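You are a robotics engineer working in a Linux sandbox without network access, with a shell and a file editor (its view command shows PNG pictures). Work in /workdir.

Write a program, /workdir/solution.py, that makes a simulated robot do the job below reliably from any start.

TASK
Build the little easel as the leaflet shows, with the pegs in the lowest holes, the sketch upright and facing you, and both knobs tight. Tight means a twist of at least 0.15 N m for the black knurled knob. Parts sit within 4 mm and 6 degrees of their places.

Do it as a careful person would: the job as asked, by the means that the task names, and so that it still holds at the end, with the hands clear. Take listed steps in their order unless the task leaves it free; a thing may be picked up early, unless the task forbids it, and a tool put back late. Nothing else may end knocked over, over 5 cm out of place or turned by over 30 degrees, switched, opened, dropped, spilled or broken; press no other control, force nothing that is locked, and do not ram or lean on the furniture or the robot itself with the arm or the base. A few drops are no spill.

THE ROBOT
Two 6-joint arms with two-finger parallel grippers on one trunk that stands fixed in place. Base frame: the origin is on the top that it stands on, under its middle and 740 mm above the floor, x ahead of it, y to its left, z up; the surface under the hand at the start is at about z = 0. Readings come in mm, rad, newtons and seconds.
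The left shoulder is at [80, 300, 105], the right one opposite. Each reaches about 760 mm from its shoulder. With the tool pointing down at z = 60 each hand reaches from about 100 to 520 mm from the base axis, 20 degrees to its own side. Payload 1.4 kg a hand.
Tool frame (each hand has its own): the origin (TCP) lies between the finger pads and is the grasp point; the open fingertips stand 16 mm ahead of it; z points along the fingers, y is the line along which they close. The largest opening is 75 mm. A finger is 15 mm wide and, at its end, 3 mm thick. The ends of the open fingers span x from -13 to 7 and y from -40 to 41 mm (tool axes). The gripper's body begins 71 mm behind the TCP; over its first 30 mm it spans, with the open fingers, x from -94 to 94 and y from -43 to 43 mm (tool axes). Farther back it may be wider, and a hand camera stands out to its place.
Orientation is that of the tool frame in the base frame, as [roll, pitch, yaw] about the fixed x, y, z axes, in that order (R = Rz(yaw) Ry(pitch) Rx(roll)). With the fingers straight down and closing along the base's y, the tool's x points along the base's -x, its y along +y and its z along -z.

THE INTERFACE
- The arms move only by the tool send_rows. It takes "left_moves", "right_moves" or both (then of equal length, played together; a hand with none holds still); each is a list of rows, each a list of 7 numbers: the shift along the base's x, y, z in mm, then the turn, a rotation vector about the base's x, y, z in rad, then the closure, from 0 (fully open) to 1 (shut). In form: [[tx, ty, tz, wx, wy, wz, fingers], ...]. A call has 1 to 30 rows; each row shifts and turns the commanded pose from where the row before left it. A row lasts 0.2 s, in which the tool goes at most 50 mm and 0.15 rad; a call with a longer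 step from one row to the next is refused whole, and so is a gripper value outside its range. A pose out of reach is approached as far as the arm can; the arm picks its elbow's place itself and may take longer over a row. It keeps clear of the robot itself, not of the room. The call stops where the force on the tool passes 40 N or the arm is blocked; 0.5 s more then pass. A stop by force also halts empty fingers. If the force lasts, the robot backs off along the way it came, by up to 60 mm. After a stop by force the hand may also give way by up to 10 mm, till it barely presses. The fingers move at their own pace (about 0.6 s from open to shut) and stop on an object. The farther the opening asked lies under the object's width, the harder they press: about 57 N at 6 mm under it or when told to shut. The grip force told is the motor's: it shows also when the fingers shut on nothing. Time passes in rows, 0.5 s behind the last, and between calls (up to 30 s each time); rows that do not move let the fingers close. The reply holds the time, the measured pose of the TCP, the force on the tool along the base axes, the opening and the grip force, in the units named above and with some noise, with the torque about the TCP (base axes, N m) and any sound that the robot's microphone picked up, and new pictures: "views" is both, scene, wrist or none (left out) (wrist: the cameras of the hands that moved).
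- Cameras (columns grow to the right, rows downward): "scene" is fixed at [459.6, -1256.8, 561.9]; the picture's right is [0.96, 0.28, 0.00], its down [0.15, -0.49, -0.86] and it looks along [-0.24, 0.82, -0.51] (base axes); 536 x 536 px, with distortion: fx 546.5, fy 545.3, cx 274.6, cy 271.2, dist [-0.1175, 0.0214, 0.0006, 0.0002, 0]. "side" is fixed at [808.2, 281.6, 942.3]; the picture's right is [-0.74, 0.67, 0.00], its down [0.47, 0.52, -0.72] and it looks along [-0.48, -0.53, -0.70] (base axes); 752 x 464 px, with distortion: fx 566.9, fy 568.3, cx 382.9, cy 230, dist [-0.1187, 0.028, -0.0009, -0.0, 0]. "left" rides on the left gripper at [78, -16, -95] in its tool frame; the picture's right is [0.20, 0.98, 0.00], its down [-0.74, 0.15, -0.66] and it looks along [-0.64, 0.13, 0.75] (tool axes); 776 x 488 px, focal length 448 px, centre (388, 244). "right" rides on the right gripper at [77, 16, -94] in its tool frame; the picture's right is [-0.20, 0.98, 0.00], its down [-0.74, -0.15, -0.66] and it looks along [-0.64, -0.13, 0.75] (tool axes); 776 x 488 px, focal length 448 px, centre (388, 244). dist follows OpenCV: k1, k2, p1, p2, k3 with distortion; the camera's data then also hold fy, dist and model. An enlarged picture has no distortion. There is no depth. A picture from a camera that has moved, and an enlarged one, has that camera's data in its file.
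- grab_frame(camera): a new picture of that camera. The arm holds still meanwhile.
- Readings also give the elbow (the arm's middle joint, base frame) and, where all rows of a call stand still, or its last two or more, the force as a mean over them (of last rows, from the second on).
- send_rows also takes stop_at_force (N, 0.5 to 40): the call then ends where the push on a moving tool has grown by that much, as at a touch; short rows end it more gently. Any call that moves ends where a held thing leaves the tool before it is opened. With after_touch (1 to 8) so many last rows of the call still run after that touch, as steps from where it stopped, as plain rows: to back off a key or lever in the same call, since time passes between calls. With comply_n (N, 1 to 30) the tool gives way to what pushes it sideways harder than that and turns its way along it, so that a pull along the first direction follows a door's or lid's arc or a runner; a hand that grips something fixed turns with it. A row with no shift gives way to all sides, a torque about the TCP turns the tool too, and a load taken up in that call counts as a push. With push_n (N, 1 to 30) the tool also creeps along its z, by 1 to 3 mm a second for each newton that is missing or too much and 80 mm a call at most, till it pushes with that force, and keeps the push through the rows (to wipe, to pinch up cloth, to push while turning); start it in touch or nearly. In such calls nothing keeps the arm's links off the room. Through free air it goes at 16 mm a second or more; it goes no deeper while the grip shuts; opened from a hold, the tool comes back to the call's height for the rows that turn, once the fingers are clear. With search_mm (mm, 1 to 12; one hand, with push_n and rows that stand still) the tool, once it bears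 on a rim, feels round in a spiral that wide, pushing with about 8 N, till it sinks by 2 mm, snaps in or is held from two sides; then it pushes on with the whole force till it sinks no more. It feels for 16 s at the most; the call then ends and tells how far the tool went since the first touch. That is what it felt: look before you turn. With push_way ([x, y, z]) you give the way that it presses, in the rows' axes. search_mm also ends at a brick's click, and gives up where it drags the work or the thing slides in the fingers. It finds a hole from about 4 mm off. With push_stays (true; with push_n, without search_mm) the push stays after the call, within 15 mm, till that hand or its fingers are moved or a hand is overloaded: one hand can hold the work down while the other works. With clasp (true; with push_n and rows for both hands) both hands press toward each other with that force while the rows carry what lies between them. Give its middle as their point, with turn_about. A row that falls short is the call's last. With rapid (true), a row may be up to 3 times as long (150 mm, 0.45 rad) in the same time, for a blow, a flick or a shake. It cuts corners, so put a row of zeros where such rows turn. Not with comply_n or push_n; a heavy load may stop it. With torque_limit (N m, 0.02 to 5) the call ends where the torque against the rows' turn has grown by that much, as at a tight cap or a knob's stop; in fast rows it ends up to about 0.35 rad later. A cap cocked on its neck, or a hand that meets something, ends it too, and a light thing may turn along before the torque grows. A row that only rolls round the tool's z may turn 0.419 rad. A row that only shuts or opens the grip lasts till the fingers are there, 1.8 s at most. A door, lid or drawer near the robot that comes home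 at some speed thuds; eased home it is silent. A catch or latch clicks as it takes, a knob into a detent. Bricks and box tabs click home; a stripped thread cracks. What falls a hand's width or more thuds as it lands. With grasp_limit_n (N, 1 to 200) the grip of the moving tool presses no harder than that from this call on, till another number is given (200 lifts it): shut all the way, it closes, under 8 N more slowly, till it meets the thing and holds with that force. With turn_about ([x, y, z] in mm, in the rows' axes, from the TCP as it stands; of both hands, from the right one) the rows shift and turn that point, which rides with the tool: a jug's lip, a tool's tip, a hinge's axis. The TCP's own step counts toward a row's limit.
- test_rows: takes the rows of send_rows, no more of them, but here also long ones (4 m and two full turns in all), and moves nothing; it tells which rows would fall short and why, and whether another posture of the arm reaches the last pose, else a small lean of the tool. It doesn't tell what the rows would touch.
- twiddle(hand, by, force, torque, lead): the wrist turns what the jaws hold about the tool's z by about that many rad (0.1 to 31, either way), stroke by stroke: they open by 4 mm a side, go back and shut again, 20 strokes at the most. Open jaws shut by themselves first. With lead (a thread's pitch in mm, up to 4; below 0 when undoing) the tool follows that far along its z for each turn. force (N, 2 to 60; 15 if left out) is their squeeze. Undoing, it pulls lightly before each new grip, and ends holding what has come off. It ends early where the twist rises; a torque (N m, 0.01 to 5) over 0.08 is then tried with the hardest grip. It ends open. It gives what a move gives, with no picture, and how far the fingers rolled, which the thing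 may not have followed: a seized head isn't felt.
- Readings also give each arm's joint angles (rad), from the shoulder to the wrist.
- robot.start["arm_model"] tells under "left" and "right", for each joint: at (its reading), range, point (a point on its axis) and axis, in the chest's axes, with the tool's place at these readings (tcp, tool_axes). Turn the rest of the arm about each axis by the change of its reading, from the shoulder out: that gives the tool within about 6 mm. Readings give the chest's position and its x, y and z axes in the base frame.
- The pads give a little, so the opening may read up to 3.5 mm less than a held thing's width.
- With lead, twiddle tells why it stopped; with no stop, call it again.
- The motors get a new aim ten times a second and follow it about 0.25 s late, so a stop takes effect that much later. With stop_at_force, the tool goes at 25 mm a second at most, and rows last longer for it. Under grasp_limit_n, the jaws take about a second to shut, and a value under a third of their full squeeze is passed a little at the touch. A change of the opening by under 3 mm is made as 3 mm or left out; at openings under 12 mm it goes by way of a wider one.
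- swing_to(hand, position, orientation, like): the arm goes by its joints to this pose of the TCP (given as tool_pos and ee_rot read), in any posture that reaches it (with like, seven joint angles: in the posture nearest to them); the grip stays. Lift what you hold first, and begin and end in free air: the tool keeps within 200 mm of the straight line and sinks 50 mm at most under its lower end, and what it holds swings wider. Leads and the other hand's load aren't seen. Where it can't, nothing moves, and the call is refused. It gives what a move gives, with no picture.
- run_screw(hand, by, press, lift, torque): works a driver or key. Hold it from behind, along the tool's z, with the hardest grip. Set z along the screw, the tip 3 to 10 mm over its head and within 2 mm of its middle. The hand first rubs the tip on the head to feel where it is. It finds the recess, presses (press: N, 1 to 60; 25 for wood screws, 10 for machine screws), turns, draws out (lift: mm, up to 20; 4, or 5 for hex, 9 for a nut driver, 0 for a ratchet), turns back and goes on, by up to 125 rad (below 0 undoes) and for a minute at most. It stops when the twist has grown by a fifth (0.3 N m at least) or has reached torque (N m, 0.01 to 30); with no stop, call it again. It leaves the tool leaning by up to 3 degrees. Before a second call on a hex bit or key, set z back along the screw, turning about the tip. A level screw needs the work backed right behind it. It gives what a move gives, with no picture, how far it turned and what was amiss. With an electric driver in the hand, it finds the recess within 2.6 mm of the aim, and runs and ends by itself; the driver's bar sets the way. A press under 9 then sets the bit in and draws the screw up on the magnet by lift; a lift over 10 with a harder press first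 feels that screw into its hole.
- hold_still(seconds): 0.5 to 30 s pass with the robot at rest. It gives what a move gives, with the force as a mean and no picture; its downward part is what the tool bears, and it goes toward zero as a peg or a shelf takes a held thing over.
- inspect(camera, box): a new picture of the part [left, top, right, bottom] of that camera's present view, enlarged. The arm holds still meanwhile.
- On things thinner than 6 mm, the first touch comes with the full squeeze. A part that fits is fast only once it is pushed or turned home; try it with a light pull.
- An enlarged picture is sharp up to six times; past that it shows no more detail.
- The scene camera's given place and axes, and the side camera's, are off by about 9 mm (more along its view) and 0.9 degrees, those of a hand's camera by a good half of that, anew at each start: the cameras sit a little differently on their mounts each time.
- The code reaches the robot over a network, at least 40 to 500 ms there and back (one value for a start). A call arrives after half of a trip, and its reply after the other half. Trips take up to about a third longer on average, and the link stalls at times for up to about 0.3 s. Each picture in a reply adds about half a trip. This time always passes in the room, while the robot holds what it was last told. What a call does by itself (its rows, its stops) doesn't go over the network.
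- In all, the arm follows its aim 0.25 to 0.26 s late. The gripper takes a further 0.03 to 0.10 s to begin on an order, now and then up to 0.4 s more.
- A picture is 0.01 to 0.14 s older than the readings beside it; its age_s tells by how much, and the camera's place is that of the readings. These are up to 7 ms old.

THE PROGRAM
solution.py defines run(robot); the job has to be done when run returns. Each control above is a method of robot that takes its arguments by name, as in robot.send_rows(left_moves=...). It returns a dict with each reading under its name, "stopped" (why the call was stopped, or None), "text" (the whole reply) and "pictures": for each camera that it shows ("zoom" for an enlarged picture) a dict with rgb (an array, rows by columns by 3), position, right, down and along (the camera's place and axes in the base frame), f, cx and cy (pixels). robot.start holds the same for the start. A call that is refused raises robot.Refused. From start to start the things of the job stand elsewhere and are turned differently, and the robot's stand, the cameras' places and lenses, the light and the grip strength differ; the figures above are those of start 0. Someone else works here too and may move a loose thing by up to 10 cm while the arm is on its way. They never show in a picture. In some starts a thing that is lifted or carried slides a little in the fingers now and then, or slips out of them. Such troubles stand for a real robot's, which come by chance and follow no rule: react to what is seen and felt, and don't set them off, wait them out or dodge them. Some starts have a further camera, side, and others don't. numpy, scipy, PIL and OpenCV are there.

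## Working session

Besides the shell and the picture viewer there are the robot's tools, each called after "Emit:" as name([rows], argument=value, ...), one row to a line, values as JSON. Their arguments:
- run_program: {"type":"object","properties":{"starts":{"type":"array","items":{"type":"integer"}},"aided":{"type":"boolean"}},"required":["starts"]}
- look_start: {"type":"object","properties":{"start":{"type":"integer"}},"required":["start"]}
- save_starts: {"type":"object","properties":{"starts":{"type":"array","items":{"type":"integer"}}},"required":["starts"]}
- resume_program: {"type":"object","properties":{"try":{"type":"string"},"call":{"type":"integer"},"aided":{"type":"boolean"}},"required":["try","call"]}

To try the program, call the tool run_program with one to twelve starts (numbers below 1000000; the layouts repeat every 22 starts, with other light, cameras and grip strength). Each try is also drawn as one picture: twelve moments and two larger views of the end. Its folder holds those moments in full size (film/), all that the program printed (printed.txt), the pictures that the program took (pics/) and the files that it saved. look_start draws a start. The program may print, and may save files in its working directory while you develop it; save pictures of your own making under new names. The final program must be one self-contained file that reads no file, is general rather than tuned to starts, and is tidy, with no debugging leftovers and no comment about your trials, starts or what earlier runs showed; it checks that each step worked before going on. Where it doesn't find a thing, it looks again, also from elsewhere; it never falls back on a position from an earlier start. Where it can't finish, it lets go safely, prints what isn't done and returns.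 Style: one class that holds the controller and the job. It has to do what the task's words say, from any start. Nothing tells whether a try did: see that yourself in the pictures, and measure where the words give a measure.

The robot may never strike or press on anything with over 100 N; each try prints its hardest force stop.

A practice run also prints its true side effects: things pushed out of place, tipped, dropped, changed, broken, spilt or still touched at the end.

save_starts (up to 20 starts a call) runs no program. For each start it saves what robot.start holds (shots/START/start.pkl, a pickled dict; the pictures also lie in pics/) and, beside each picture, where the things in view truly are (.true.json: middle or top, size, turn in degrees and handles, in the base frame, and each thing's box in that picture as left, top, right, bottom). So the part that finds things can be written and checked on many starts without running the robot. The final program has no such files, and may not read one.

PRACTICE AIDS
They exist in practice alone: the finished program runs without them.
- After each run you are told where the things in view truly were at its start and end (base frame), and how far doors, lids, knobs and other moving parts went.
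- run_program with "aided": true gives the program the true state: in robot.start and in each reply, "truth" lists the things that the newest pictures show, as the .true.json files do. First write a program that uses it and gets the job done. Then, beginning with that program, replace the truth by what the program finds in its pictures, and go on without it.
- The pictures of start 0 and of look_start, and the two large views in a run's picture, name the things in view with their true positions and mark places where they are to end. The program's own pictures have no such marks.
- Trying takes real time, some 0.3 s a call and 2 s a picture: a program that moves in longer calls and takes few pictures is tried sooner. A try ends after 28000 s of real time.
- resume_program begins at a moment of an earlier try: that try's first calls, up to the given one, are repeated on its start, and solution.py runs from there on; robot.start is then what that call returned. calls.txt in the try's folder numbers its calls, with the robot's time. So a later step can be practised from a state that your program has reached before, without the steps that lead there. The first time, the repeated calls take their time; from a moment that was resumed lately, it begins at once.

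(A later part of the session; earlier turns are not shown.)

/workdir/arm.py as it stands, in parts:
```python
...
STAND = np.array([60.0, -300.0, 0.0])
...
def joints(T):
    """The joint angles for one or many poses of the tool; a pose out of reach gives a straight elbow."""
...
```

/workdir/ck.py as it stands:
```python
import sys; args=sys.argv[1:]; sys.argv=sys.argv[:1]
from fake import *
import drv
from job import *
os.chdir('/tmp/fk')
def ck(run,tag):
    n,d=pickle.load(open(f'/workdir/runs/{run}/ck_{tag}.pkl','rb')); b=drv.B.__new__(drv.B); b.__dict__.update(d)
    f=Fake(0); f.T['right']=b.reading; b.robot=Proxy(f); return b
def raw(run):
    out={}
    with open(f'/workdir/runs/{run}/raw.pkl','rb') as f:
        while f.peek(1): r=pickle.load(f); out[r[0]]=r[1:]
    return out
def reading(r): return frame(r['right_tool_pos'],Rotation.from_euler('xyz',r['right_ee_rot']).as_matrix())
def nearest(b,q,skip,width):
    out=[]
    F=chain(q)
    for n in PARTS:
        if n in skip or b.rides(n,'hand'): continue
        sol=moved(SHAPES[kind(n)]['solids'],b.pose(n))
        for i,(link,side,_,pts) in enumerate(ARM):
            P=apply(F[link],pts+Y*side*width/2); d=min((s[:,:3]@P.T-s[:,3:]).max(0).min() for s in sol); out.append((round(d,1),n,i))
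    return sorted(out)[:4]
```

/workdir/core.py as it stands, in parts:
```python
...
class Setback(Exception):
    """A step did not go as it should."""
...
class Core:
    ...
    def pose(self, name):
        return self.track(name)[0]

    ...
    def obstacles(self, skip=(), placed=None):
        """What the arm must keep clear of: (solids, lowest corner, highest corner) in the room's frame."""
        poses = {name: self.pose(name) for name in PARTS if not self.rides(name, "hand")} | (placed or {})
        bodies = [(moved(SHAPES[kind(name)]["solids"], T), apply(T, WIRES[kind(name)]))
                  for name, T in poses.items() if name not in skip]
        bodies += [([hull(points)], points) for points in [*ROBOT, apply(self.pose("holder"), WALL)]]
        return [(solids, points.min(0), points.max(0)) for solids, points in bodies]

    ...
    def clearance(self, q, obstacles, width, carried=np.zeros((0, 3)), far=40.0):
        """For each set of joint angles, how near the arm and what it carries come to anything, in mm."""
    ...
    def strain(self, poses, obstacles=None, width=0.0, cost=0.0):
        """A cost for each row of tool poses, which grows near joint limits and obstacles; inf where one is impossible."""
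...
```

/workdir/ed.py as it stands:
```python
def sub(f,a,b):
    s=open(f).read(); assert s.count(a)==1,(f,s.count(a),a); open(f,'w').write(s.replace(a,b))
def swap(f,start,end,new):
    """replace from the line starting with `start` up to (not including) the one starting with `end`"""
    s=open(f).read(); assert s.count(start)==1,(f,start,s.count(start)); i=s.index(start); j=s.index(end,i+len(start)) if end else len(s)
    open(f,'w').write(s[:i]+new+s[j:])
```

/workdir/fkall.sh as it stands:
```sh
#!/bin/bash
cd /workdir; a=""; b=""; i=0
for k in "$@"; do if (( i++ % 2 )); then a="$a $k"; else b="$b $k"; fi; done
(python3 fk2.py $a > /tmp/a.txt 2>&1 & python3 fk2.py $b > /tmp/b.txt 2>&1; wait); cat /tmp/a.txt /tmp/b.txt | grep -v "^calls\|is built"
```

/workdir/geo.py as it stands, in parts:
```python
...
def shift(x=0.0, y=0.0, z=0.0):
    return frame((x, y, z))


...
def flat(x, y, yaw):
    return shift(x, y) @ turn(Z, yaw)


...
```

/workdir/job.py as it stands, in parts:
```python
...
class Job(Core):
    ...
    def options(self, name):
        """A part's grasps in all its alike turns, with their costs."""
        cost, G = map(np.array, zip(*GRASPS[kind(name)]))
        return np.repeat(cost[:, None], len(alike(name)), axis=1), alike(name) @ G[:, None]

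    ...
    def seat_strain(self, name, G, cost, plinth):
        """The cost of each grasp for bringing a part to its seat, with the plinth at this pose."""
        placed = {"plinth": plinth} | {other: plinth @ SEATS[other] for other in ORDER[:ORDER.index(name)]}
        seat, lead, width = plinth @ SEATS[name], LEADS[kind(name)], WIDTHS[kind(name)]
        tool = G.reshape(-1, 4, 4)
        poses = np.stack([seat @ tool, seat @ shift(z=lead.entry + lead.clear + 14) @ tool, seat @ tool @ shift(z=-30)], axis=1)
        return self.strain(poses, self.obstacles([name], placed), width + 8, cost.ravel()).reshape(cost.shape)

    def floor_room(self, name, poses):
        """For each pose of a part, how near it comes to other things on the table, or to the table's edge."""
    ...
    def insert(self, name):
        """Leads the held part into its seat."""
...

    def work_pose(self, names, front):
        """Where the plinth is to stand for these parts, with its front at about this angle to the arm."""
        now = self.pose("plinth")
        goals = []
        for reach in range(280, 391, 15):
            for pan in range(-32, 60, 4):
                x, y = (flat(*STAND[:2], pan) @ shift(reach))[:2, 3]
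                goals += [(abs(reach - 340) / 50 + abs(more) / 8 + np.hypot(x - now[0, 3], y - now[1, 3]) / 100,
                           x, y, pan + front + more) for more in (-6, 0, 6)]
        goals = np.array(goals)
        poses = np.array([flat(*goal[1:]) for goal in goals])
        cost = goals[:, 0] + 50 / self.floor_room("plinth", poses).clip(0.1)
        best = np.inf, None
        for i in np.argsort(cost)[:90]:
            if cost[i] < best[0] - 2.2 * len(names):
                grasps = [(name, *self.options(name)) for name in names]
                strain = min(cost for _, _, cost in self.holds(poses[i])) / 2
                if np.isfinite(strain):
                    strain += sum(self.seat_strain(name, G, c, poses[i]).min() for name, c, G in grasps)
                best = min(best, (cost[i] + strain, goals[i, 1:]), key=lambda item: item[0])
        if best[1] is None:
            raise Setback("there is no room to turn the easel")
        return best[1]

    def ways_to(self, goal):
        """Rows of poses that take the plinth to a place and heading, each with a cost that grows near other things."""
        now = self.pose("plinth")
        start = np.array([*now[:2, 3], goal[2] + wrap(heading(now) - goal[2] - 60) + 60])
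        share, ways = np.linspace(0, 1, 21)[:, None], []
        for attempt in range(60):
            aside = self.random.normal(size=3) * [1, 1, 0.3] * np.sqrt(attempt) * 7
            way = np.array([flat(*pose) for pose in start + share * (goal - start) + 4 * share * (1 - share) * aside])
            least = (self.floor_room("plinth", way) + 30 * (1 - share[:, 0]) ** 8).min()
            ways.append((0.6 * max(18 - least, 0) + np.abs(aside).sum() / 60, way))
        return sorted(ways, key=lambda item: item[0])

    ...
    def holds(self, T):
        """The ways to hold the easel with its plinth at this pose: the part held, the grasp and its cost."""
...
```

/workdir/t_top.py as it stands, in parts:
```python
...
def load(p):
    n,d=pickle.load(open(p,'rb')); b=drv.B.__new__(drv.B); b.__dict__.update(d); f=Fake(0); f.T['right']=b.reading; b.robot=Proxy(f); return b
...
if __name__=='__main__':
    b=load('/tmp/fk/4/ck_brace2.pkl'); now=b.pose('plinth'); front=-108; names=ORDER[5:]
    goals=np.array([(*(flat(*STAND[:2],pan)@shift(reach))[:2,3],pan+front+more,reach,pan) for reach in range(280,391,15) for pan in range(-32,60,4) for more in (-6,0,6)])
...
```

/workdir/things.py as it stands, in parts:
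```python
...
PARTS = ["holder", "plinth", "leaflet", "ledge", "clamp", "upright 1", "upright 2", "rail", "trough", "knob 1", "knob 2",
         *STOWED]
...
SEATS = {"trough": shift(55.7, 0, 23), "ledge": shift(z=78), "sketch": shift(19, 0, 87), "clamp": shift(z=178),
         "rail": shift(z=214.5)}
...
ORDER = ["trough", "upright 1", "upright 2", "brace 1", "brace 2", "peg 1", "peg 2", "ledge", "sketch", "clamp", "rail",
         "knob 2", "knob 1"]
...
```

```bash
cd /workdir && export OMP_NUM_THREADS=1 && cat > t_l4.py <<'EOF'
from t_top import *
for b,pan in ((load('/tmp/fk/4/ck_brace2.pkl'),28),(ck('029_start68','peg2'),8)):
    c,G=b.options('ledge'); G=G.reshape(-1,4,4)[-36:]; c=c.ravel()[-36:]
    P=flat(*STAND[:2],pan)@flat(345,0,-108); seat=P@SEATS['ledge']
    placed = {"plinth": P} | {other: P @ SEATS[other] for other in ORDER[:ORDER.index('ledge')]}
    poses=np.stack([seat @ G, seat @ shift(z=136+24+14) @ G, seat @ G @ shift(z=-30)], axis=1)
    s=b.strain(poses); ob=b.obstacles(['ledge'],placed); print(np.degrees(b.local['zero']))
    for i in np.argsort(s)[:3]:
        print(s[i],G[i][:3,3])
        for T in poses[i]: print('  ',np.degrees(joints(T)),T[:3,3],b.clearance(joints(T),ob,59),np.argmin([b.clearance(joints(T),[o],59)[0] for o in ob]),b.clearance(joints(T),[],59))
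print(PARTS)
EOF
python3 t_l4.py
```

```text
[-0.1   0.18 -0.28 -0.08 -0.   -0.05]
0.0 [  9.5  -87.83  17.77]
   [ 41.92 -30.43 140.8   30.29  21.55  24.13] [ 279.77 -162.64   95.77] [-44.09] 17 [40.]
   [ 41.92 -22.32  95.48  67.5   21.55  24.13] [ 279.77 -162.64  269.77] [-7.88] 17 [40.]
   [ 45.71 -35.   137.64  39.26  23.92  27.34] [ 259.24 -166.26  117.35] [-61.19] 17 [40.]
0.0 [  9.5  -88.38  17.35]
   [ 43.34 -32.8  143.49  27.45  23.7   24.17] [ 279.23 -162.74   95.35] [-53.14] 17 [40.]
   [ 43.34 -24.9   98.69  64.35  23.7   24.17] [ 279.23 -162.74  269.35] [-18.85] 17 [40.]
   [ 47.7  -37.63 140.45  36.87  26.56  27.79] [ 257.62 -166.55  115.81] [-72.73] 17 [40.]
0.0 [  9.5  -88.9   16.89]
   [ 44.83 -35.11 146.2   24.53  25.95  24.1 ] [ 278.72 -162.83   94.89] [-61.45] 17 [40.]
   [ 44.83 -27.43 101.89  61.17  25.95  24.1 ] [ 278.72 -162.83  268.89] [-29.19] 17 [40.]
   [ 49.79 -40.2  143.26  34.46  29.36  28.16] [ 256.09 -166.82  114.17] [-83.33] 17 [40.]
[-0.11 -0.76  0.54  1.   -0.05 -0.44]
0.0 [  9.5  -87.83  17.77]
   [ 21.92 -30.43 140.8   30.29  21.55  24.13] [ 313.49 -246.09   95.77] [3.79] 4 [40.]
   [ 21.92 -22.32  95.48  67.5   21.55  24.13] [ 313.49 -246.09  269.77] [22.72] 4 [40.]
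   [ 25.71 -35.   137.64  39.26  23.92  27.34] [ 292.97 -242.47  117.35] [13.54] 4 [40.]
0.0 [  9.5  -88.38  17.35]
   [ 23.34 -32.8  143.49  27.45  23.7   24.17] [ 312.95 -245.99   95.35] [10.29] 4 [40.]
   [ 23.34 -24.9   98.69  64.35  23.7   24.17] [ 312.95 -245.99  269.35] [22.75] 4 [40.]
   [ 27.7  -37.63 140.45  36.87  26.56  27.79] [ 291.34 -242.18  115.81] [18.12] 4 [40.]
0.0 [  9.5  -88.9   16.89]
   [ 24.83 -35.11 146.2   24.53  25.95  24.1 ] [ 312.44 -245.9    94.89] [11.] 4 [40.]
   [ 24.83 -27.43 101.89  61.17  25.95  24.1 ] [ 312.44 -245.9   268.89] [22.79] 4 [40.]
   [ 29.79 -40.2  143.26  34.46  29.36  28.16] [ 289.81 -241.91  114.17] [15.8] 2 [40.]
['holder', 'plinth', 'leaflet', 'ledge', 'clamp', 'upright 1', 'upright 2', 'rail', 'trough', 'knob 1', 'knob 2', 'sketch', 'brace 1', 'brace 2', 'peg 1', 'peg 2']
```

```bash
cd /workdir && export OMP_NUM_THREADS=1 && cat > e3.py <<'EOF'
from ed import sub, swap
swap('job.py','    def work_pose(self, names, front):','    def ways_to(self, goal):','''    def work_pose(self, names, front):
        """Where the plinth is to stand for these parts, with its front at about this angle to the arm."""
        now, goals = self.pose("plinth"), []
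        for reach, pan, more in product(range(280, 421, 15), range(-32, 60, 4), (-18, -12, -6, 0, 6)):
            x, y = (flat(*STAND[:2], pan) @ shift(reach))[:2, 3]
            goals.append((abs(reach - 340) / 50 + abs(more) / 8 + (more < -6) + np.hypot(x - now[0, 3], y - now[1, 3]) / 100,
                          x, y, pan + front + more))
        goals = np.array(goals)
        poses = np.array([flat(*goal[1:]) for goal in goals])
        cost = goals[:, 0] + 50 / self.floor_room("plinth", poses).clip(0.1)
        grasps, best, fitting = [(name, *self.options(name)) for name in names], (np.inf, None), 0
        for i in np.argsort(cost)[:700]:
            if cost[i] > min(best[0] - 2.2 * len(names), 12) or fitting > 30:
                break
            strain = 0.0
            for number, (name, price, G) in enumerate(grasps):
                strain += self.seat_strain(name, G, price, poses[i]).min()
                if np.isinf(strain):
                    grasps.insert(0, grasps.pop(number))
                    break
            else:
                strain += min(price for _, _, price in self.holds(poses[i])) / 2
                best = min(best, (cost[i] + strain, goals[i, 1:]), key=lambda item: item[0])
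                fitting += np.isfinite(strain)
        if best[1] is None:
            raise Setback("there is no room to turn the easel")
        return best[1]

''')
EOF
python3 e3.py && ./fkall.sh 4 2; grep -h "regrasp\|SAY\|slide\|shove " /tmp/fk/4/log.txt /tmp/fk/2/log.txt; grep -h stroke /tmp/fk/4/log.txt | cut -c1-40 | sed -n '1p;2p;$p'; grep -c stroke /tmp/fk/{4,2}/log.txt
```

```text
start 2 rows 4058 pics 278 cpu 72
start 4 rows 4345 pics 291 cpu 90
regrasp trough 15.8 [ 547.32 -351.22] 19
slide plinth 21 [320.46 -81.45 -26.  ] [-31.76  82.2   37.57]
regrasp brace 1 9.1 [ 440.42 -176.39] 63
regrasp brace 2 9.3 [ 468.95 -167.12] 63
slide upright 1 17 [411.94 -80.08 -76.  ] [-9.01  0.   83.12]
slide upright 1 21 [411.94 -80.08 -76.  ] [  0.    -7.69 123.22]
regrasp ledge 9.3 [ 489.74 -284.99] -25
regrasp clamp 12.3 [ 489.74 -284.99] 178
regrasp rail 40.1 [240.17 -11.66] 118
shove (6, 110, 0) 60 114.98184968223933
shove (157, 0, 0) 60 52.6521642726089
SAY the easel is built 
slide plinth 21 [ 333.88 -241.78  -54.  ] [-31.76  82.2   37.57]
regrasp brace 1 5.4 [ 245.79 -132.72] 12
regrasp brace 2 5.5 [ 245.79 -132.72] 12
slide upright 1 21 [ 399.17 -276.28 -104.  ] [  0.    -8.05 110.61]
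regrasp ledge 10.2 [ 328.47 -455.  ] -67
regrasp clamp 6.8 [ 275.34 -523.  ] 149
shove (6, -110, 0) 60 110.71760956213313
shove (157, 0, 0) 60 71.6161777715572
shove (157, 0, 0) 30 30.462106971154554
SAY the easel is built 
stroke knob 2 256.0 204.0 None 6.36
stroke knob 2 256.0 204.0 None 6.21
stroke knob 1 260.0 202.0 None -0.11
/tmp/fk/4/log.txt:74
/tmp/fk/2/log.txt:59
```

```bash
cd /workdir && export OMP_NUM_THREADS=1 && python3 build.py dev && (python3 t_built.py 0 > /tmp/tb.txt 2>&1 &) ; grep -h "^== CK" runs/029_start66/log.txt; grep -c "grab_frame" runs/029_start66/log.txt;  grep -c "inspect" runs/029_start66/log.txt; tail -2 runs/029_start66/printed.txt | cut -c1-200; cat t_built.py; sleep 75; cat /tmp/tb.txt
```

```text
2226 lines
== CK survey call 45 t 116 real 192 send 83 grab 46
== CK cal call 56 t 141 real 250 send 99 grab 60 insp 7
== CK trough call 155 t 266 real 476 send 230 grab 96 insp 45
== CK upright1 call 219 t 358 real 649 send 342 grab 121 insp 66
== CK upright2 call 266 t 429 real 789 send 430 grab 141 insp 85
== CK brace1 call 310 t 501 real 915 send 505 grab 159 insp 99
== CK brace2 call 356 t 574 real 1046 send 584 grab 180 insp 111
== CK peg1 call 405 t 664 real 1193 send 681 grab 197 insp 127
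== CK peg2 call 435 t 722 real 1285 send 735 grab 210 insp 141
== CK ledge call 500 t 832 real 1486 send 854 grab 233 insp 173
== CK sketch call 553 t 911 real 1681 send 956 grab 252 insp 226
== CK clamp call 603 t 999 real 1849 send 1069 grab 270 insp 245
== CK rail call 638 t 1056 real 1976 send 1145 grab 287 insp 265
== CK knob2 call 667 t 1104 real 2087 send 1211 grab 300 insp 283
== CK knob1 call 725 t 1184 real 2300 send 1332 grab 330 insp 323
== CK tight2 call 812 t 1429 real 2855 send 1832 grab 365 insp 323
== CK tight1 call 898 t 1682 real 3394 send 2326 grab 393 insp 323
== CK face2 call 953 t 1754 real 3575 send 2421 grab 414 insp 374
259
184
#1071 the easel is built
calls 1071 t 1985 real 3951
"""Offline run of the built solution.py with perfect seeing and gripping."""
import sys; sys.path.insert(0,'/workdir')
from fake import *
import solution
J=solution.EaselBuilder; TRUTH=pickle.load(open('/workdir/truth.pkl','rb')); k=int(sys.argv[1])
J.study=lambda s,view,names:{n:1 for n in names}; J.orient=lambda s,v:None; J.find_leaflet=lambda s:None; J.sight_easel=lambda s:True
J.shut=lambda s,name,w:s.grip(w)
def locate(s):
    if s.lost:
        for n,T in true_poses(TRUTH[k%22]).items(): s.believe(n,None,T,spread([3,3,.3],[.1,.1,2]))
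        s.lost.clear(); s.lay('leaflet',s.pose('holder')@flat(-240,-625,0),5,2)
J.locate=locate
def stroke(s,name,G,start,end,pace,old=J.stroke):
    s.spread_to(30); s.spread_to=lambda w:None
    try: old(s,name,G,start,end,pace)
    finally: del s.spread_to
    return s.off_seat(name)[2]<-6.4
J.stroke=stroke
os.makedirs('/tmp/fk/b',exist_ok=True); os.chdir('/tmp/fk/b'); f=Fake(k); del f.start['truth']; solution.run(f); print('rows',f.rows)
```

```bash
cd /workdir && sleep 15; cat /tmp/tb.txt; pgrep -f t_built; mkdir -p old/v5 && cp geo.py arm.py things.py core.py job.py old/v5/
```

```text
#701 the easel is built
calls 701 t 0 real 82
rows 4091
```

Emit:
run_program(starts=[48,73,100,61])

```text
start 48: the program ran to its end; ended at 1824 s after 1018 calls; force stops 0; side effects: none; picture: runs/031_start48/film.png
truly, at the start (base frame, mm): easel plinth middle [349.0, -46.0, 14.0], turned 142.0 degrees; easel upright middle [432.0, -216.0, 9.0], turned 141.0 degrees; easel brace middle [201.0, 66.0, 31.0], turned 135.0 degrees; ledge peg middle [143.0, 132.0, 31.0], turned 135.0 degrees; easel upright middle [586.0, -159.0, 9.0], turned 131.0 degrees; easel brace middle [169.0, 98.0, 31.0], turned 135.0 degrees; ledge peg middle [112.0, 163.0, 31.0], turned 135.0 degrees; dust trough middle [442.0, 74.0, 8.0], turned 145.0 degrees; easel ledge middle [498.0, -417.0, 12.0], turned 123.0 degrees; cornfield sketch middle [113.0, 70.0, 56.0], turned 135.0 degrees; dark clamp bar middle [624.0, -344.0, 10.0], turned 116.0 degrees; easel top rail middle [698.0, -258.0, 7.0], turned 135.0 degrees; black knurled knob middle [318.0, 157.0, 8.0], turned 139.0 degrees; black knurled knob middle [262.0, 137.0, 8.0], turned 175.0 degrees; easel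 leaflet middle [295.0, -582.0, 133.0], turned 135.0 degrees
truly, at the end (base frame, mm): easel plinth middle [484.0, -81.0, 14.0], turned -90.0 degrees; easel upright middle [488.0, -21.0, 121.0], turned 90.0 degrees; easel brace middle [524.0, -21.0, 39.0], turned -90.0 degrees; ledge peg middle [477.0, -21.0, 69.0], turned -73.0 degrees; easel upright middle [489.0, -142.0, 121.0], turned 90.0 degrees; easel brace middle [526.0, -141.0, 39.0], turned -90.0 degrees; ledge peg middle [477.0, -142.0, 69.0], turned -74.0 degrees; dust trough middle [435.0, -81.0, 31.0], turned -90.0 degrees; easel ledge middle [479.0, -82.0, 90.0], turned -90.0 degrees; cornfield sketch middle [469.0, -81.0, 137.0], turned -90.0 degrees; dark clamp bar middle [480.0, -81.0, 188.0], turned -90.0 degrees; easel top rail middle [487.0, -82.0, 222.0], turned 91.0 degrees; black knurled knob middle [487.0, -142.0, 237.0], turned 2.0 degrees; black knurled knob middle [487.0, -21.0, 237.0], turned 81.0 degrees
#838 setback: the knob 2 does not show as it should tighten tighten reach expect
#841 setback: the arm did not get there: it is out of reach recover confirm travel
#852 setback: the arm did not get there: it is out of reach tighten tighten reach travel
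#1012 setback: the arm did not get there: it is out of reach behold travel
#1015 setback: the arm did not get there: it is out of reach recover confirm travel
#1018 setback: the arm did not get there: it is out of reach recover confirm travel
calls 1018 t 1824 real 3811

start 73: the program ran to its end; ended at 1993 s after 1156 calls; force stops 2, the hardest at 50 N; side effects: none; picture: runs/031_start73/film.png
truly, at the start (base frame, mm): easel plinth middle [277.0, -263.0, 14.0], turned 93.0 degrees; easel upright middle [334.0, -399.0, 9.0], turned 89.0 degrees; easel brace middle [290.0, -45.0, 31.0], turned 90.0 degrees; ledge peg middle [295.0, 42.0, 31.0], turned 90.0 degrees; easel upright middle [392.0, -449.0, 9.0], turned 93.0 degrees; easel brace middle [290.0, 0.0, 31.0], turned 90.0 degrees; ledge peg middle [295.0, 86.0, 31.0], turned 90.0 degrees; dust trough middle [452.0, -198.0, 8.0], turned 77.0 degrees; easel ledge middle [226.0, -577.0, 12.0], turned 90.0 degrees; cornfield sketch middle [230.0, 20.0, 56.0], turned 90.0 degrees; dark clamp bar middle [334.0, -638.0, 10.0], turned 83.0 degrees; easel top rail middle [438.0, -600.0, 7.0], turned 117.0 degrees; black knurled knob middle [387.0, -82.0, 8.0], turned 62.0 degrees; black knurled knob middle [476.0, -61.0, 8.0], turned 125.0 degrees
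truly, at the end (base frame, mm): easel plinth middle [327.0, -413.0, 14.0], turned -133.0 degrees; easel upright middle [291.0, -461.0, 121.0], turned 47.0 degrees; easel brace middle [398.0, -396.0, 39.0], turned -133.0 degrees; ledge peg middle [367.0, -369.0, 70.0], turned -129.0 degrees; easel upright middle [372.0, -373.0, 121.0], turned 47.0 degrees; easel brace middle [317.0, -485.0, 39.0], turned -133.0 degrees; ledge peg middle [284.0, -455.0, 70.0], turned -128.0 degrees; dust trough middle [292.0, -379.0, 31.0], turned -133.0 degrees; easel ledge middle [324.0, -411.0, 90.0], turned -133.0 degrees; cornfield sketch middle [317.0, -403.0, 137.0], turned -133.0 degrees; dark clamp bar middle [325.0, -412.0, 188.0], turned -133.0 degrees; easel top rail middle [331.0, -417.0, 222.0], turned 48.0 degrees; black knurled knob middle [372.0, -373.0, 237.0], turned -70.0 degrees; black knurled knob middle [291.0, -461.0, 237.0], turned -4.0 degrees
#47 setback: the trough is not where it was secure secure mount_part fetch take reach expect lose
#518 setback: the arm did not get there: stopped in row 1 (right hand): the held thing left the tool; the commanded pose is now the measured one secure secure mount_part insert travel
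#563 setback: the clamp is not where it was secure secure mend confirm lose
#607 setback: the clamp is not where it was secure secure mend confirm lose
#649 setback: the clamp is not where it was secure secure mend confirm lose
#1156 the easel is built
calls 1156 t 1993 real 4033

start 100: the program ran to its end; ended at 1674 s after 938 calls; force stops 0; side effects: none; picture: runs/031_start100/film.png
truly, at the start (base frame, mm): easel plinth middle [264.0, -317.0, 14.0], turned 91.0 degrees; easel upright middle [344.0, -458.0, 9.0], turned 84.0 degrees; easel brace middle [240.0, -95.0, 31.0], turned 90.0 degrees; ledge peg middle [245.0, -8.0, 31.0], turned 90.0 degrees; easel upright middle [237.0, -519.0, 9.0], turned 98.0 degrees; easel brace middle [240.0, -50.0, 31.0], turned 90.0 degrees; ledge peg middle [245.0, 36.0, 31.0], turned 90.0 degrees; dust trough middle [420.0, -326.0, 8.0], turned 114.0 degrees; easel ledge middle [152.0, -683.0, 12.0], turned 104.0 degrees; cornfield sketch middle [180.0, -30.0, 56.0], turned 90.0 degrees; dark clamp bar middle [271.0, -677.0, 10.0], turned 83.0 degrees; easel top rail middle [416.0, -668.0, 7.0], turned 69.0 degrees; black knurled knob middle [357.0, -173.0, 8.0], turned 106.0 degrees; black knurled knob middle [321.0, 12.0, 8.0], turned 85.0 degrees
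truly, at the end (base frame, mm): easel plinth middle [251.0, -549.0, 14.0], turned -146.0 degrees; easel upright middle [304.0, -521.0, 121.0], turned 34.0 degrees; easel brace middle [324.0, -549.0, 39.0], turned -146.0 degrees; ledge peg middle [298.0, -511.0, 69.0], turned -143.0 degrees; easel upright middle [205.0, -587.0, 121.0], turned 34.0 degrees; easel brace middle [224.0, -617.0, 39.0], turned -146.0 degrees; ledge peg middle [198.0, -578.0, 69.0], turned -133.0 degrees; dust trough middle [225.0, -508.0, 31.0], turned -146.0 degrees; easel ledge middle [249.0, -546.0, 90.0], turned -146.0 degrees; cornfield sketch middle [244.0, -538.0, 137.0], turned -146.0 degrees; dark clamp bar middle [250.0, -547.0, 188.0], turned -146.0 degrees; easel top rail middle [253.0, -554.0, 222.0], turned 35.0 degrees; black knurled knob middle [205.0, -587.0, 237.0], turned -34.0 degrees; black knurled knob middle [304.0, -521.0, 237.0], turned -78.0 degrees
#938 the easel is built
calls 938 t 1674 real 3368

start 61: the program ran to its end; ended at 1801 s after 903 calls; force stops 0; side effects: none; picture: runs/031_start61/film.png
truly, at the start (base frame, mm): easel plinth middle [262.0, -284.0, 14.0], turned 82.0 degrees; easel upright middle [312.0, -431.0, 9.0], turned 85.0 degrees; easel brace middle [240.0, -95.0, 31.0], turned 90.0 degrees; ledge peg middle [245.0, -8.0, 31.0], turned 90.0 degrees; easel upright middle [286.0, -499.0, 9.0], turned 91.0 degrees; easel brace middle [240.0, -50.0, 31.0], turned 90.0 degrees; ledge peg middle [245.0, 36.0, 31.0], turned 90.0 degrees; dust trough middle [437.0, -314.0, 8.0], turned 88.0 degrees; easel ledge middle [171.0, -663.0, 12.0], turned 90.0 degrees; cornfield sketch middle [180.0, -30.0, 56.0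], turned 90.0 degrees; dark clamp bar middle [271.0, -621.0, 10.0], turned 99.0 degrees; easel top rail middle [440.0, -594.0, 7.0], turned 88.0 degrees; black knurled knob middle [313.0, -105.0, 8.0], turned 73.0 degrees; black knurled knob middle [417.0, -126.0, 8.0], turned 129.0 degrees
truly, at the end (base frame, mm): easel plinth middle [306.0, -510.0, 14.0], turned -136.0 degrees; easel upright middle [268.0, -556.0, 121.0], turned 44.0 degrees; easel brace middle [378.0, -497.0, 39.0], turned -136.0 degrees; ledge peg middle [349.0, -468.0, 70.0], turned -133.0 degrees; easel upright middle [353.0, -473.0, 121.0], turned 44.0 degrees; easel brace middle [292.0, -582.0, 39.0], turned -136.0 degrees; ledge peg middle [262.0, -550.0, 70.0], turned -124.0 degrees; dust trough middle [273.0, -474.0, 31.0], turned -136.0 degrees; easel ledge middle [304.0, -507.0, 90.0], turned -136.0 degrees; cornfield sketch middle [297.0, -500.0, 137.0], turned -136.0 degrees; dark clamp bar middle [305.0, -508.0, 188.0], turned -136.0 degrees; easel top rail middle [310.0, -515.0, 222.0], turned 45.0 degrees; black knurled knob middle [353.0, -473.0, 237.0], turned -91.0 degrees; black knurled knob middle [268.0, -555.0, 237.0], turned 15.0 degrees
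#416 setback: the arm did not get there: stopped in row 5 (right hand): the held thing left the tool; the commanded pose is now the measured one secure secure mount_part insert travel
#903 the easel is built
calls 903 t 1801 real 3457
```

```bash
cd /workdir; cat sm.sh; for k in 48 73 100 61; do echo "=== $k"; grep -h "^== CK\|SAY\|MEND\|^regrasp\|^led in\|RECOVER" runs/031_start$k/log.txt | awk '/^led in/{n++; next} /^== CK/{printf "%s(t%s,%dx) ", $3,$7,n; n=0; next} {print ""; print substr($0,1,150)}'; echo; done
```

```text
#!/bin/bash
grep -n "^SAY\|^== [a-z]\|^slide\|MEND\|^shove\|^stroke\|^led in" runs/$1/log.txt | sed -E 's/ +/ /g; s/\[ /[/g; s/\[.secure.*//' | cut -c1-${2:-110}
=== 48
survey(t52,0x) cal(t71,0x) 
regrasp trough 14.4 [ 547.32 -351.22] 19
trough(t145,1x) upright1(t244,2x) upright2(t312,2x) 
regrasp brace 1 6.6 [ 424.38 -235.75] 55
brace1(t395,1x) 
regrasp brace 2 9.5 [ 468.95 -167.12] 63
brace2(t477,1x) peg1(t644,1x) peg2(t701,1x) 
regrasp ledge 10.1 [ 489.74 -284.99] -25
ledge(t816,1x) sketch(t898,2x) 
regrasp clamp 11.8 [ 489.74 -284.99] 178
clamp(t994,1x) 
regrasp rail 40.2 [240.17 -11.66] 117
rail(t1064,1x) knob2(t1126,2x) knob1(t1172,1x) 
SAY setback: the knob 2 does not show as it should ['tighten', 'tighten', 'reach', 'expect']

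RECOVER

SAY setback: the arm did not get there: it is out of reach ['recover', 'confirm', 'travel']

RECOVER

SAY setback: the arm did not get there: it is out of reach ['tighten', 'tighten', 'reach', 'travel']

RECOVER
tight2(t1513,0x) tight1(t1731,0x) face2(t1814,0x) 
SAY setback: the arm did not get there: it is out of reach ['behold', 'travel']

RECOVER

SAY setback: the arm did not get there: it is out of reach ['recover', 'confirm', 'travel']

RECOVER

SAY setback: the arm did not get there: it is out of reach ['recover', 'confirm', 'travel']

RECOVER

=== 73
survey(t84,0x) cal(t105,0x) 
SAY setback: the trough is not where it was ['secure', 'secure', 'mount_part', 'fetch', 'take', 'reach', 'expect', 'lose']

RECOVER
trough(t173,1x) upright1(t268,2x) upright2(t346,3x) 
regrasp brace 1 5.0 [ 245.79 -132.72] -3
brace1(t411,1x) 
regrasp brace 2 5.4 [ 245.79 -132.72] -3
brace2(t476,1x) peg1(t561,1x) peg2(t615,1x) 
regrasp ledge 8.3 [ 375.24 -427.37] -52
ledge(t720,1x) sketch(t768,1x) 
regrasp clamp 7.3 [ 304.28 -490.86] -45

SAY setback: the arm did not get there: stopped in row 1 (right hand): the held thing left the tool; the commanded pose is now the measured one ['secu

RECOVER

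SAY setback: the clamp is not where it was ['secure', 'secure', 'mend', 'confirm', 'lose']

RECOVER

SAY setback: the clamp is not where it was ['secure', 'secure', 'mend', 'confirm', 'lose']

RECOVER

SAY setback: the clamp is not where it was ['secure', 'secure', 'mend', 'confirm', 'lose']

RECOVER
clamp(t1155,1x) rail(t1204,1x) knob2(t1340,8x) knob1(t1395,2x) tight2(t1634,0x) tight1(t1868,0x) face2(t1972,0x) 
SAY the easel is built 

=== 100
survey(t92,0x) cal(t112,0x) trough(t176,3x) upright1(t251,1x) upright2(t317,2x) 
regrasp brace 1 4.6 [ 284.7  -190.41] -4
brace1(t388,1x) 
regrasp brace 2 4.7 [ 284.7  -190.41] -4
brace2(t455,1x) peg1(t570,1x) peg2(t660,3x) 
regrasp ledge 8.5 [ 304.28 -490.86] -70
ledge(t758,1x) sketch(t829,2x) 
regrasp clamp 6.8 [ 259.85 -575.07] 134
clamp(t924,1x) rail(t981,1x) knob2(t1044,2x) knob1(t1099,2x) tight2(t1353,0x) tight1(t1584,0x) face2(t1652,0x) 
SAY the easel is built 

=== 61
survey(t100,0x) cal(t122,0x) trough(t185,2x) upright1(t275,1x) upright2(t354,2x) 
regrasp brace 1 4.8 [ 250.53 -410.  ] -60
brace1(t444,1x) 
regrasp brace 2 5.1 [ 250.53 -410.  ] -60
brace2(t529,1x) peg1(t651,1x) peg2(t716,1x) 
regrasp ledge 10.9 [319.66 115.54] -93

SAY setback: the arm did not get there: stopped in row 5 (right hand): the held thing left the tool; the commanded pose is now the measured one ['secu

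RECOVER
ledge(t875,1x) sketch(t940,1x) 
regrasp clamp 7.1 [ 296.18 -544.58] 142
clamp(t1038,1x) rail(t1101,1x) knob2(t1144,1x) knob1(t1204,2x) tight2(t1448,0x) tight1(t1698,0x) face2(t1778,0x) 
SAY the easel is built 
```

View /workdir/runs/031_start48/film.png

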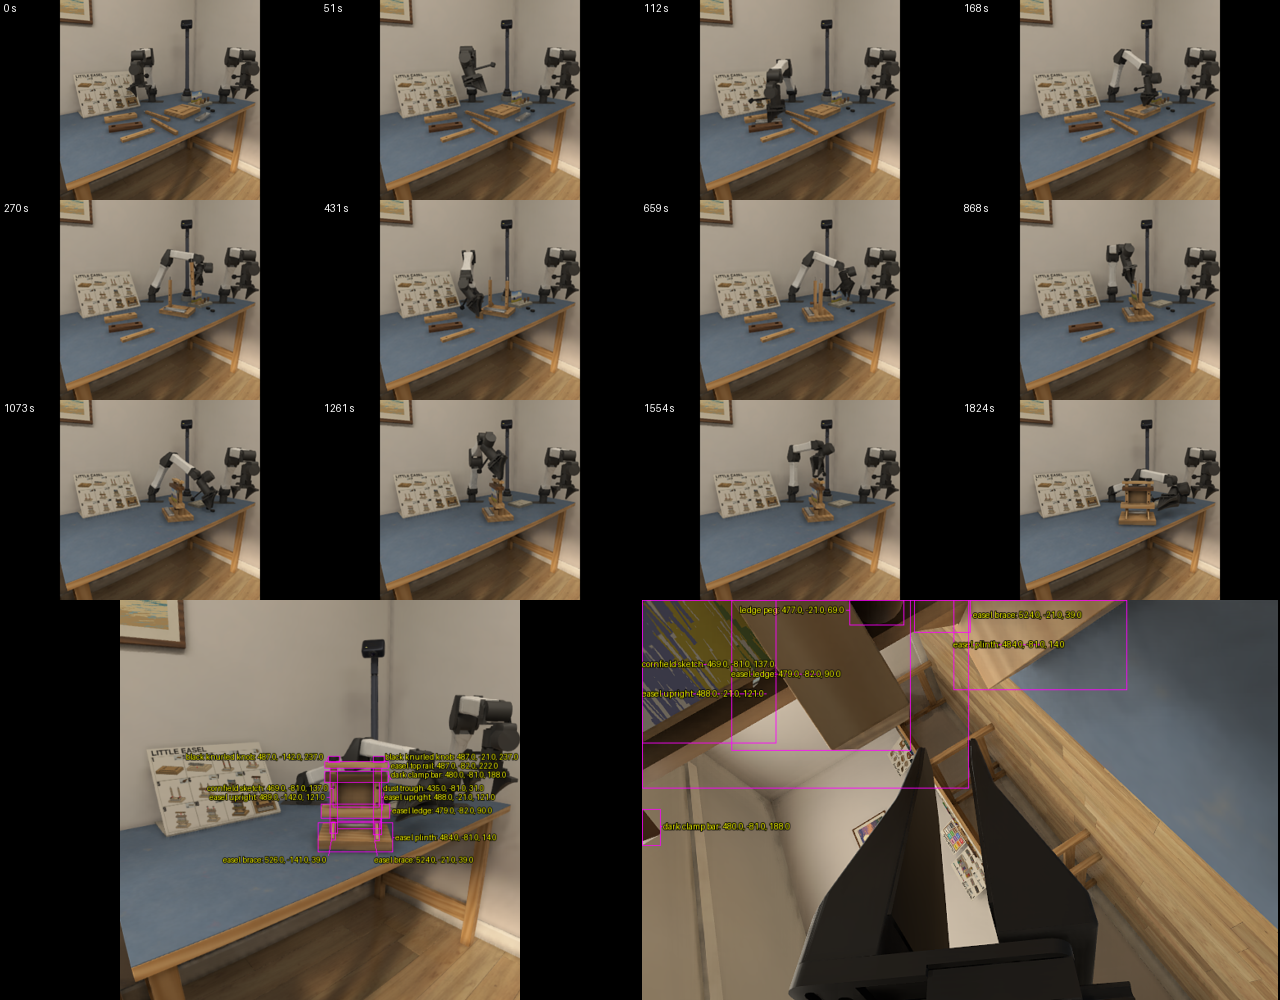

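View /workdir/runs/031_start73/film.png

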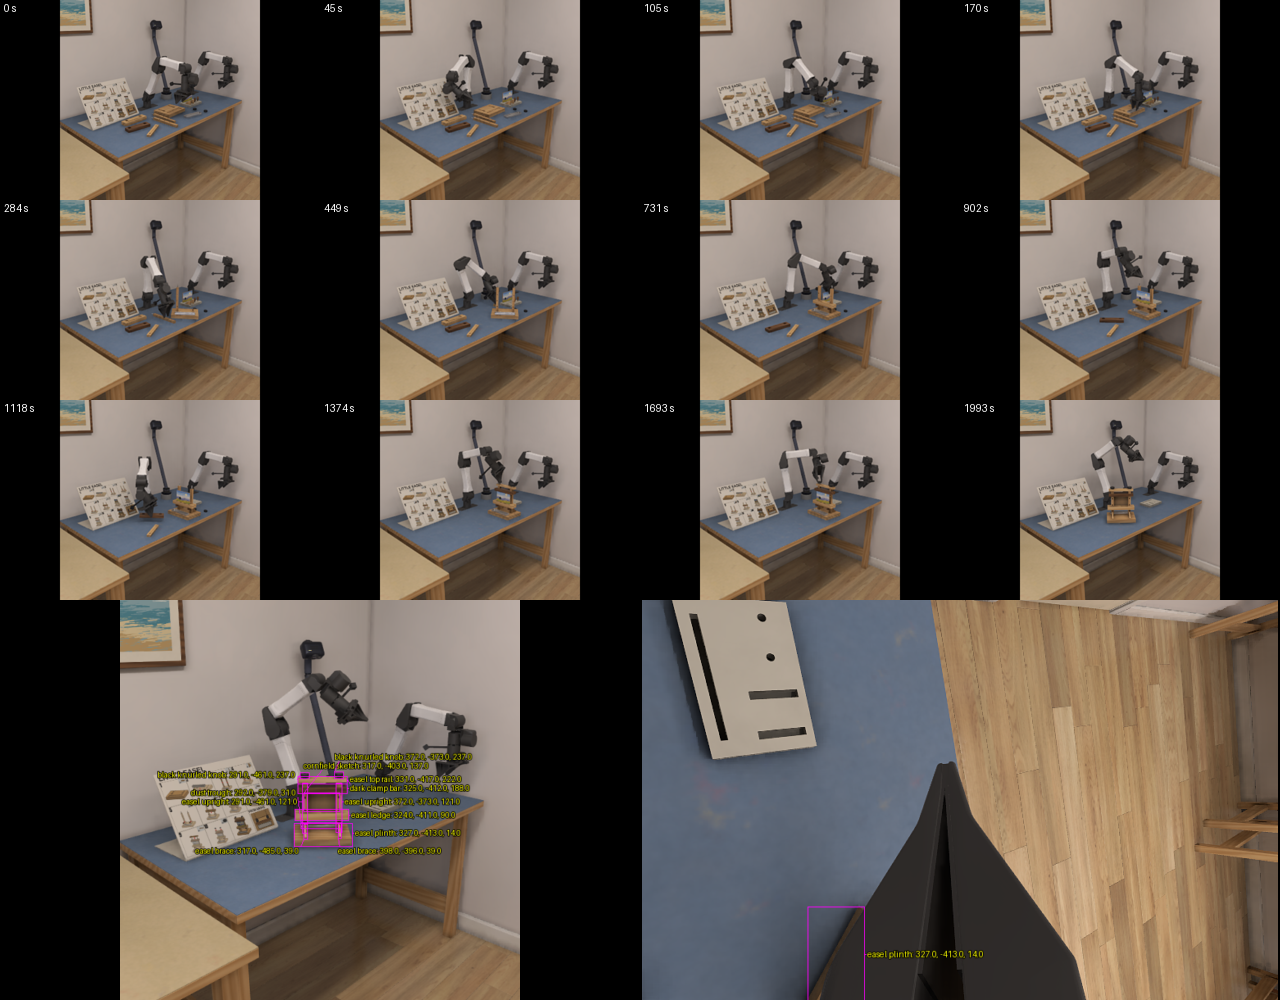

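```bash
cd /workdir && f=runs/031_start48/log.txt; n=$(grep -n "^#836 " $f | cut -d: -f1); sed -n "$((n-6)),+75p" $f | grep -v "see right \(plinth\|upright\|brace\|peg\|trough\|ledge\|clamp\|sketch\|holder\)\|see s" | cut -c1-420; echo ......; n=$(grep -n "^#1009 " $f | cut -d: -f1); sed -n "$n,+70p" $f | grep -v "see " | cut -c1-520
```

```text
   see right rail: share 0.93 n 84 odds 3.0 d [-2.7  0.3 -0.5] [-0.3 -2.  -1.2]
   see right knob 2: share 1.00 n 34 odds 1.2 d [ 0.5 -0.3  0.1] [ 0.6  0.7 -0.1]
#834 t1429 r 5r [-19.7 -15.1  24.6] [ 0.  -0.   0.1] c0.44  -> [446.5 -79.4 279. ] F [-2.5 -0.3 -4.5] T [ 0.01 -0.04 -0.09] w 42.3 g 0.1 
   TEXT hardest press of base, trunk or arm so far: 42 N | stops so far: 1
#835 t1433 r 8r [ 25.5 -12.6 -30.1] [-3.2  5.9 29.8] c0.41  -> [481.5 -83.8 259.9] F [-9.8 -2.8 -4.1] T [ 0.37 -0.82  0.01] w 42.6 g 1.9 
   TEXT hardest press of base, trunk or arm so far: 42 N | stops so far: 1
#836 grab_frame {'camera': 'right'}
   see right leaflet: share 0.00 n 0 odds 0.0 d [-0. -0.  0.] [0. 0. 0.]
   wider rail 1 9.0
   see right rail: share 0.99 n 139 odds 2.8 d [-3.7  8.5 -1.6] [-3.2 -1.3  0.5]
   see right knob 1: share 0.00 n 0 odds 0.0 d [ 0. -0. -0.] [0. 0. 0.]
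   see right knob 2: share 1.00 n 33 odds 0.5 d [ 0.1  0.1 -0.1] [-0.3 -0.2  0.1]
#837 t1436 r 5r [ -9.9  11.8 -48.1] [-4.8  8.3  0.2] c0.41  -> [468.8 -71.4 233.6] F [-11.2 -15.8  24.2] T [0.34 0.65 0.26] w 45.1 g 0.2 
   TEXT hardest press of base, trunk or arm so far: 42 N | stops so far: 1
#838 grab_frame {'camera': 'right'}
   wider clamp 1 14.1
   see right rail: share 0.25 n 124 odds 3.5 d [ 2.   0.2 -5.1] [-1.  -0.3 -0.1]
   see right knob 2: share 0.30 n 30 odds 0.5 d [-0.4 -0.4  0.6] [-0.   0.1  0.1]
SAY setback: the knob 2 does not show as it should ['tighten', 'tighten', 'reach', 'expect']
RECOVER
#839 t1438 r 1r [0. 0. 0.] [0. 0. 0.] c0.41  -> [468.7 -71.3 233.5] F [ -9.7 -14.8  25.8] T [0.28 0.68 0.29] w 45.1 g 0.1 
   TEXT hardest press of base, trunk or arm so far: 42 N | stops so far: 1
#840 t1439 r 1r [0. 0. 0.] [0. 0. 0.] c0.29 {'grasp_limit_n': 200} -> [469.5 -67.9 233.1] F [-10.5 -14.6  23.2] T [0.37 0.77 0.37] w 53.1 g 0.1 
   TEXT hardest press of base, trunk or arm so far: 42 N | stops so far: 1
#841 t1441 r 25r [-115.5 -129.2  -53.6] [ 38.4  94.1 -64.1] c0.29  -> [469.  -84.  235.6] F [-9.1 -4.6  3.8] T [ 0.27 -0.22  0.16] w 53.3 g 1.6 
   TEXT right hand out of reach, approached as far as the arm can: row 5 (row 5: joint 4 at its end (1 is at the shoulder); short by 4.0 mm and 0.052 rad) | hardest press of base, trunk or arm so far: 42 N | stops so far: 1
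SAY setback: the arm did not get there: it is out of reach ['recover', 'confirm', 'travel']
RECOVER
#842 t1442 r 1r [0. 0. 0.] [0. 0. 0.] c0.29  -> [467.7 -84.1 235.4] F [ 1.9 -2.2 12.1] T [0.24 0.1  0.12] w 53.3 g 1.6 
   TEXT hardest press of base, trunk or arm so far: 42 N | stops so far: 1
#843 t1443 r 1r [0. 0. 0.] [0. 0. 0.] c0.18 {'grasp_limit_n': 200} -> [468.9 -85.2 234.3] F [ 3.2 -3.2 13.1] T [0.27 0.27 0.12] w 61.5 g 1.1 
   TEXT hardest press of base, trunk or arm so far: 42 N | stops so far: 1
#844 t1447 r 14r [-207.2 -102.   -22.1] [  6.9  38.6 -44.5] c0.18  -> [ 257.7 -198.9  198.2] F [ 4.2 -2.3  2.3] T [-0.01  0.02  0.05] w 61.3 g 0.1 
   TEXT hardest press of base, trunk or arm so far: 42 N | stops so far: 1
#845 grab_frame {'camera': 'right'}
#846 inspect {'camera': 'scene', 'box': [262, 254, 369, 360]}
#847 inspect {'camera': 'side', 'box': [349, 190, 519, 295]}
   wider upright 2 1 1.7
#848 t1454 r 18r [195.1  87.9 102.2] [ 40.2  46.5 -45.7] c0.18  -> [ 450.8 -109.6  298.2] F [-4.5 -0.1 -3. ] T [-0.09  0.01  0.  ] w 61.3 g 0.0 
   TEXT hardest press of base, trunk or arm so far: 42 N | stops so far: 1
#849 grab_frame {'camera': 'right'}
......
#1009 inspect {'camera': 'side', 'box': [340, 180, 555, 312]}
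   easel side 0.9 528 4.8
shoved [ -2.   28.9   0.1   0.1   0.1 -12.2] [-2.54  4.02 -7.1 ]
#1010 t1814 r 4r [-25.2  20.8  12.4] [0.  0.1 0.1] c1.00  -> [494.5  39.5  36.1] F [ -5.4 -11.7   1.2] T [0.05 0.09 0.07] w 0.0 g 40.9 
   TEXT hardest press of base, trunk or arm so far: 42 N | stops so far: 1
== 
== CK face2 call 1010 t 1814 real 3795 send 2611 grab 395 insp 387
#1011 t1815 r 4r [-28.7  14.6  13.4] [0.  0.1 0.1] c1.00  -> [465.2  53.2  48.7] F [1.5 3.  0.3] T [0.05 0.04 0.05] w 0.0 g 40.8 
   TEXT hardest press of base, trunk or arm so far: 42 N | stops so far: 1
#1012 t1817 r 30r [ -71.8 -167.2  458.5] [ -3.7 -31.1  32.1] c1.00  -> [473.2  44.   82.2] F [ 4.2 10.2 -0.8] T [-0.11  0.02 -0.04] w 0.0 g 40.5 
   TEXT right hand out of reach, approached as far as the arm can: row 3 (row 3: the arm would meet the other arm; short by 4.0 mm and 0.017 rad) | hardest press of base, trunk or arm so far: 42 N | stops so far: 1
SAY setback: the arm did not get there: it is out of reach ['behold', 'travel']
RECOVER
#1013 t1818 r 1r [0. 0. 0.] [0. 0. 0.] c1.00  -> [473.5  44.4  82.4] F [ 5.5 11.6 -1.4] T [-0.1  -0.06 -0.04] w 0.0 g 40.7 
   TEXT hardest press of base, trunk or arm so far: 42 N | stops so far: 1
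#1014 t1820 r 1r [0. 0. 0.] [0. 0. 0.] c0.89 {'grasp_limit_n': 200} -> [474.   46.3  86.2] F [-2.3 -7.9 -0.7] T [-0.07 -0.03  0.03] w 8.0 g 0.1 
   TEXT hardest press of base, trunk or arm so far: 42 N | stops so far: 1
#1015 t1821 r 29r [ -62.  -179.5  194.2] [-60.1  32.7  58.1] c0.89  -> [474.   46.3  86.2] F [-3.3 -7.6 -1. ] T [-0.05 -0.06  0.01] w 8.0 g 0.0 
   TEXT right hand out of reach, approached as far as the arm can: row 1 (row 1: the arm would meet the other arm; short by 19.0 mm and 0.035 rad) | hardest press of base, trunk or arm so far: 42 N | stops so far: 1
SAY setback: the arm did not get there: it is out of reach ['recover', 'confirm', 'travel']
RECOVER
#1016 t1822 r 1r [0. 0. 0.] [0. 0. 0.] c0.89  -> [474.   46.3  86.2] F [-2.4 -7.2 -0.4] T [-0.04 -0.02  0.02] w 8.0 g 0.1 
   TEXT hardest press of base, trunk or arm so far: 42 N | stops so far: 1
#1017 t1822 r 1r [0. 0. 0.] [0. 0. 0.] c0.79 {'grasp_limit_n': 200} -> [474.4  46.   86.1] F [-0.3 -0.3 -0.8] T [-0.03 -0.08 -0.02] w 16.0 g 0.0 
   TEXT hardest press of base, trunk or arm so far: 42 N | stops so far: 1
#1018 t1824 r 18r [ -98.1 -115.5   17.1] [-13.4  23.9   9.5] c0.79  -> [474.4  45.9  86. ] F [ 0.6 -1.3  0.9] T [-0.02 -0.08 -0.03] w 16.0 g 0.1 
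   TEXT right hand out of reach, approached as far as the arm can: row 1 (row 1: the arm would meet the other arm; short by 17.0 mm and 0.052 rad) | hardest press of base, trunk or arm so far: 42 N | stops so far: 1
SAY setback: the arm did not get there: it is out of reach ['recover', 'confirm', 'travel']
RECOVER
== 
```

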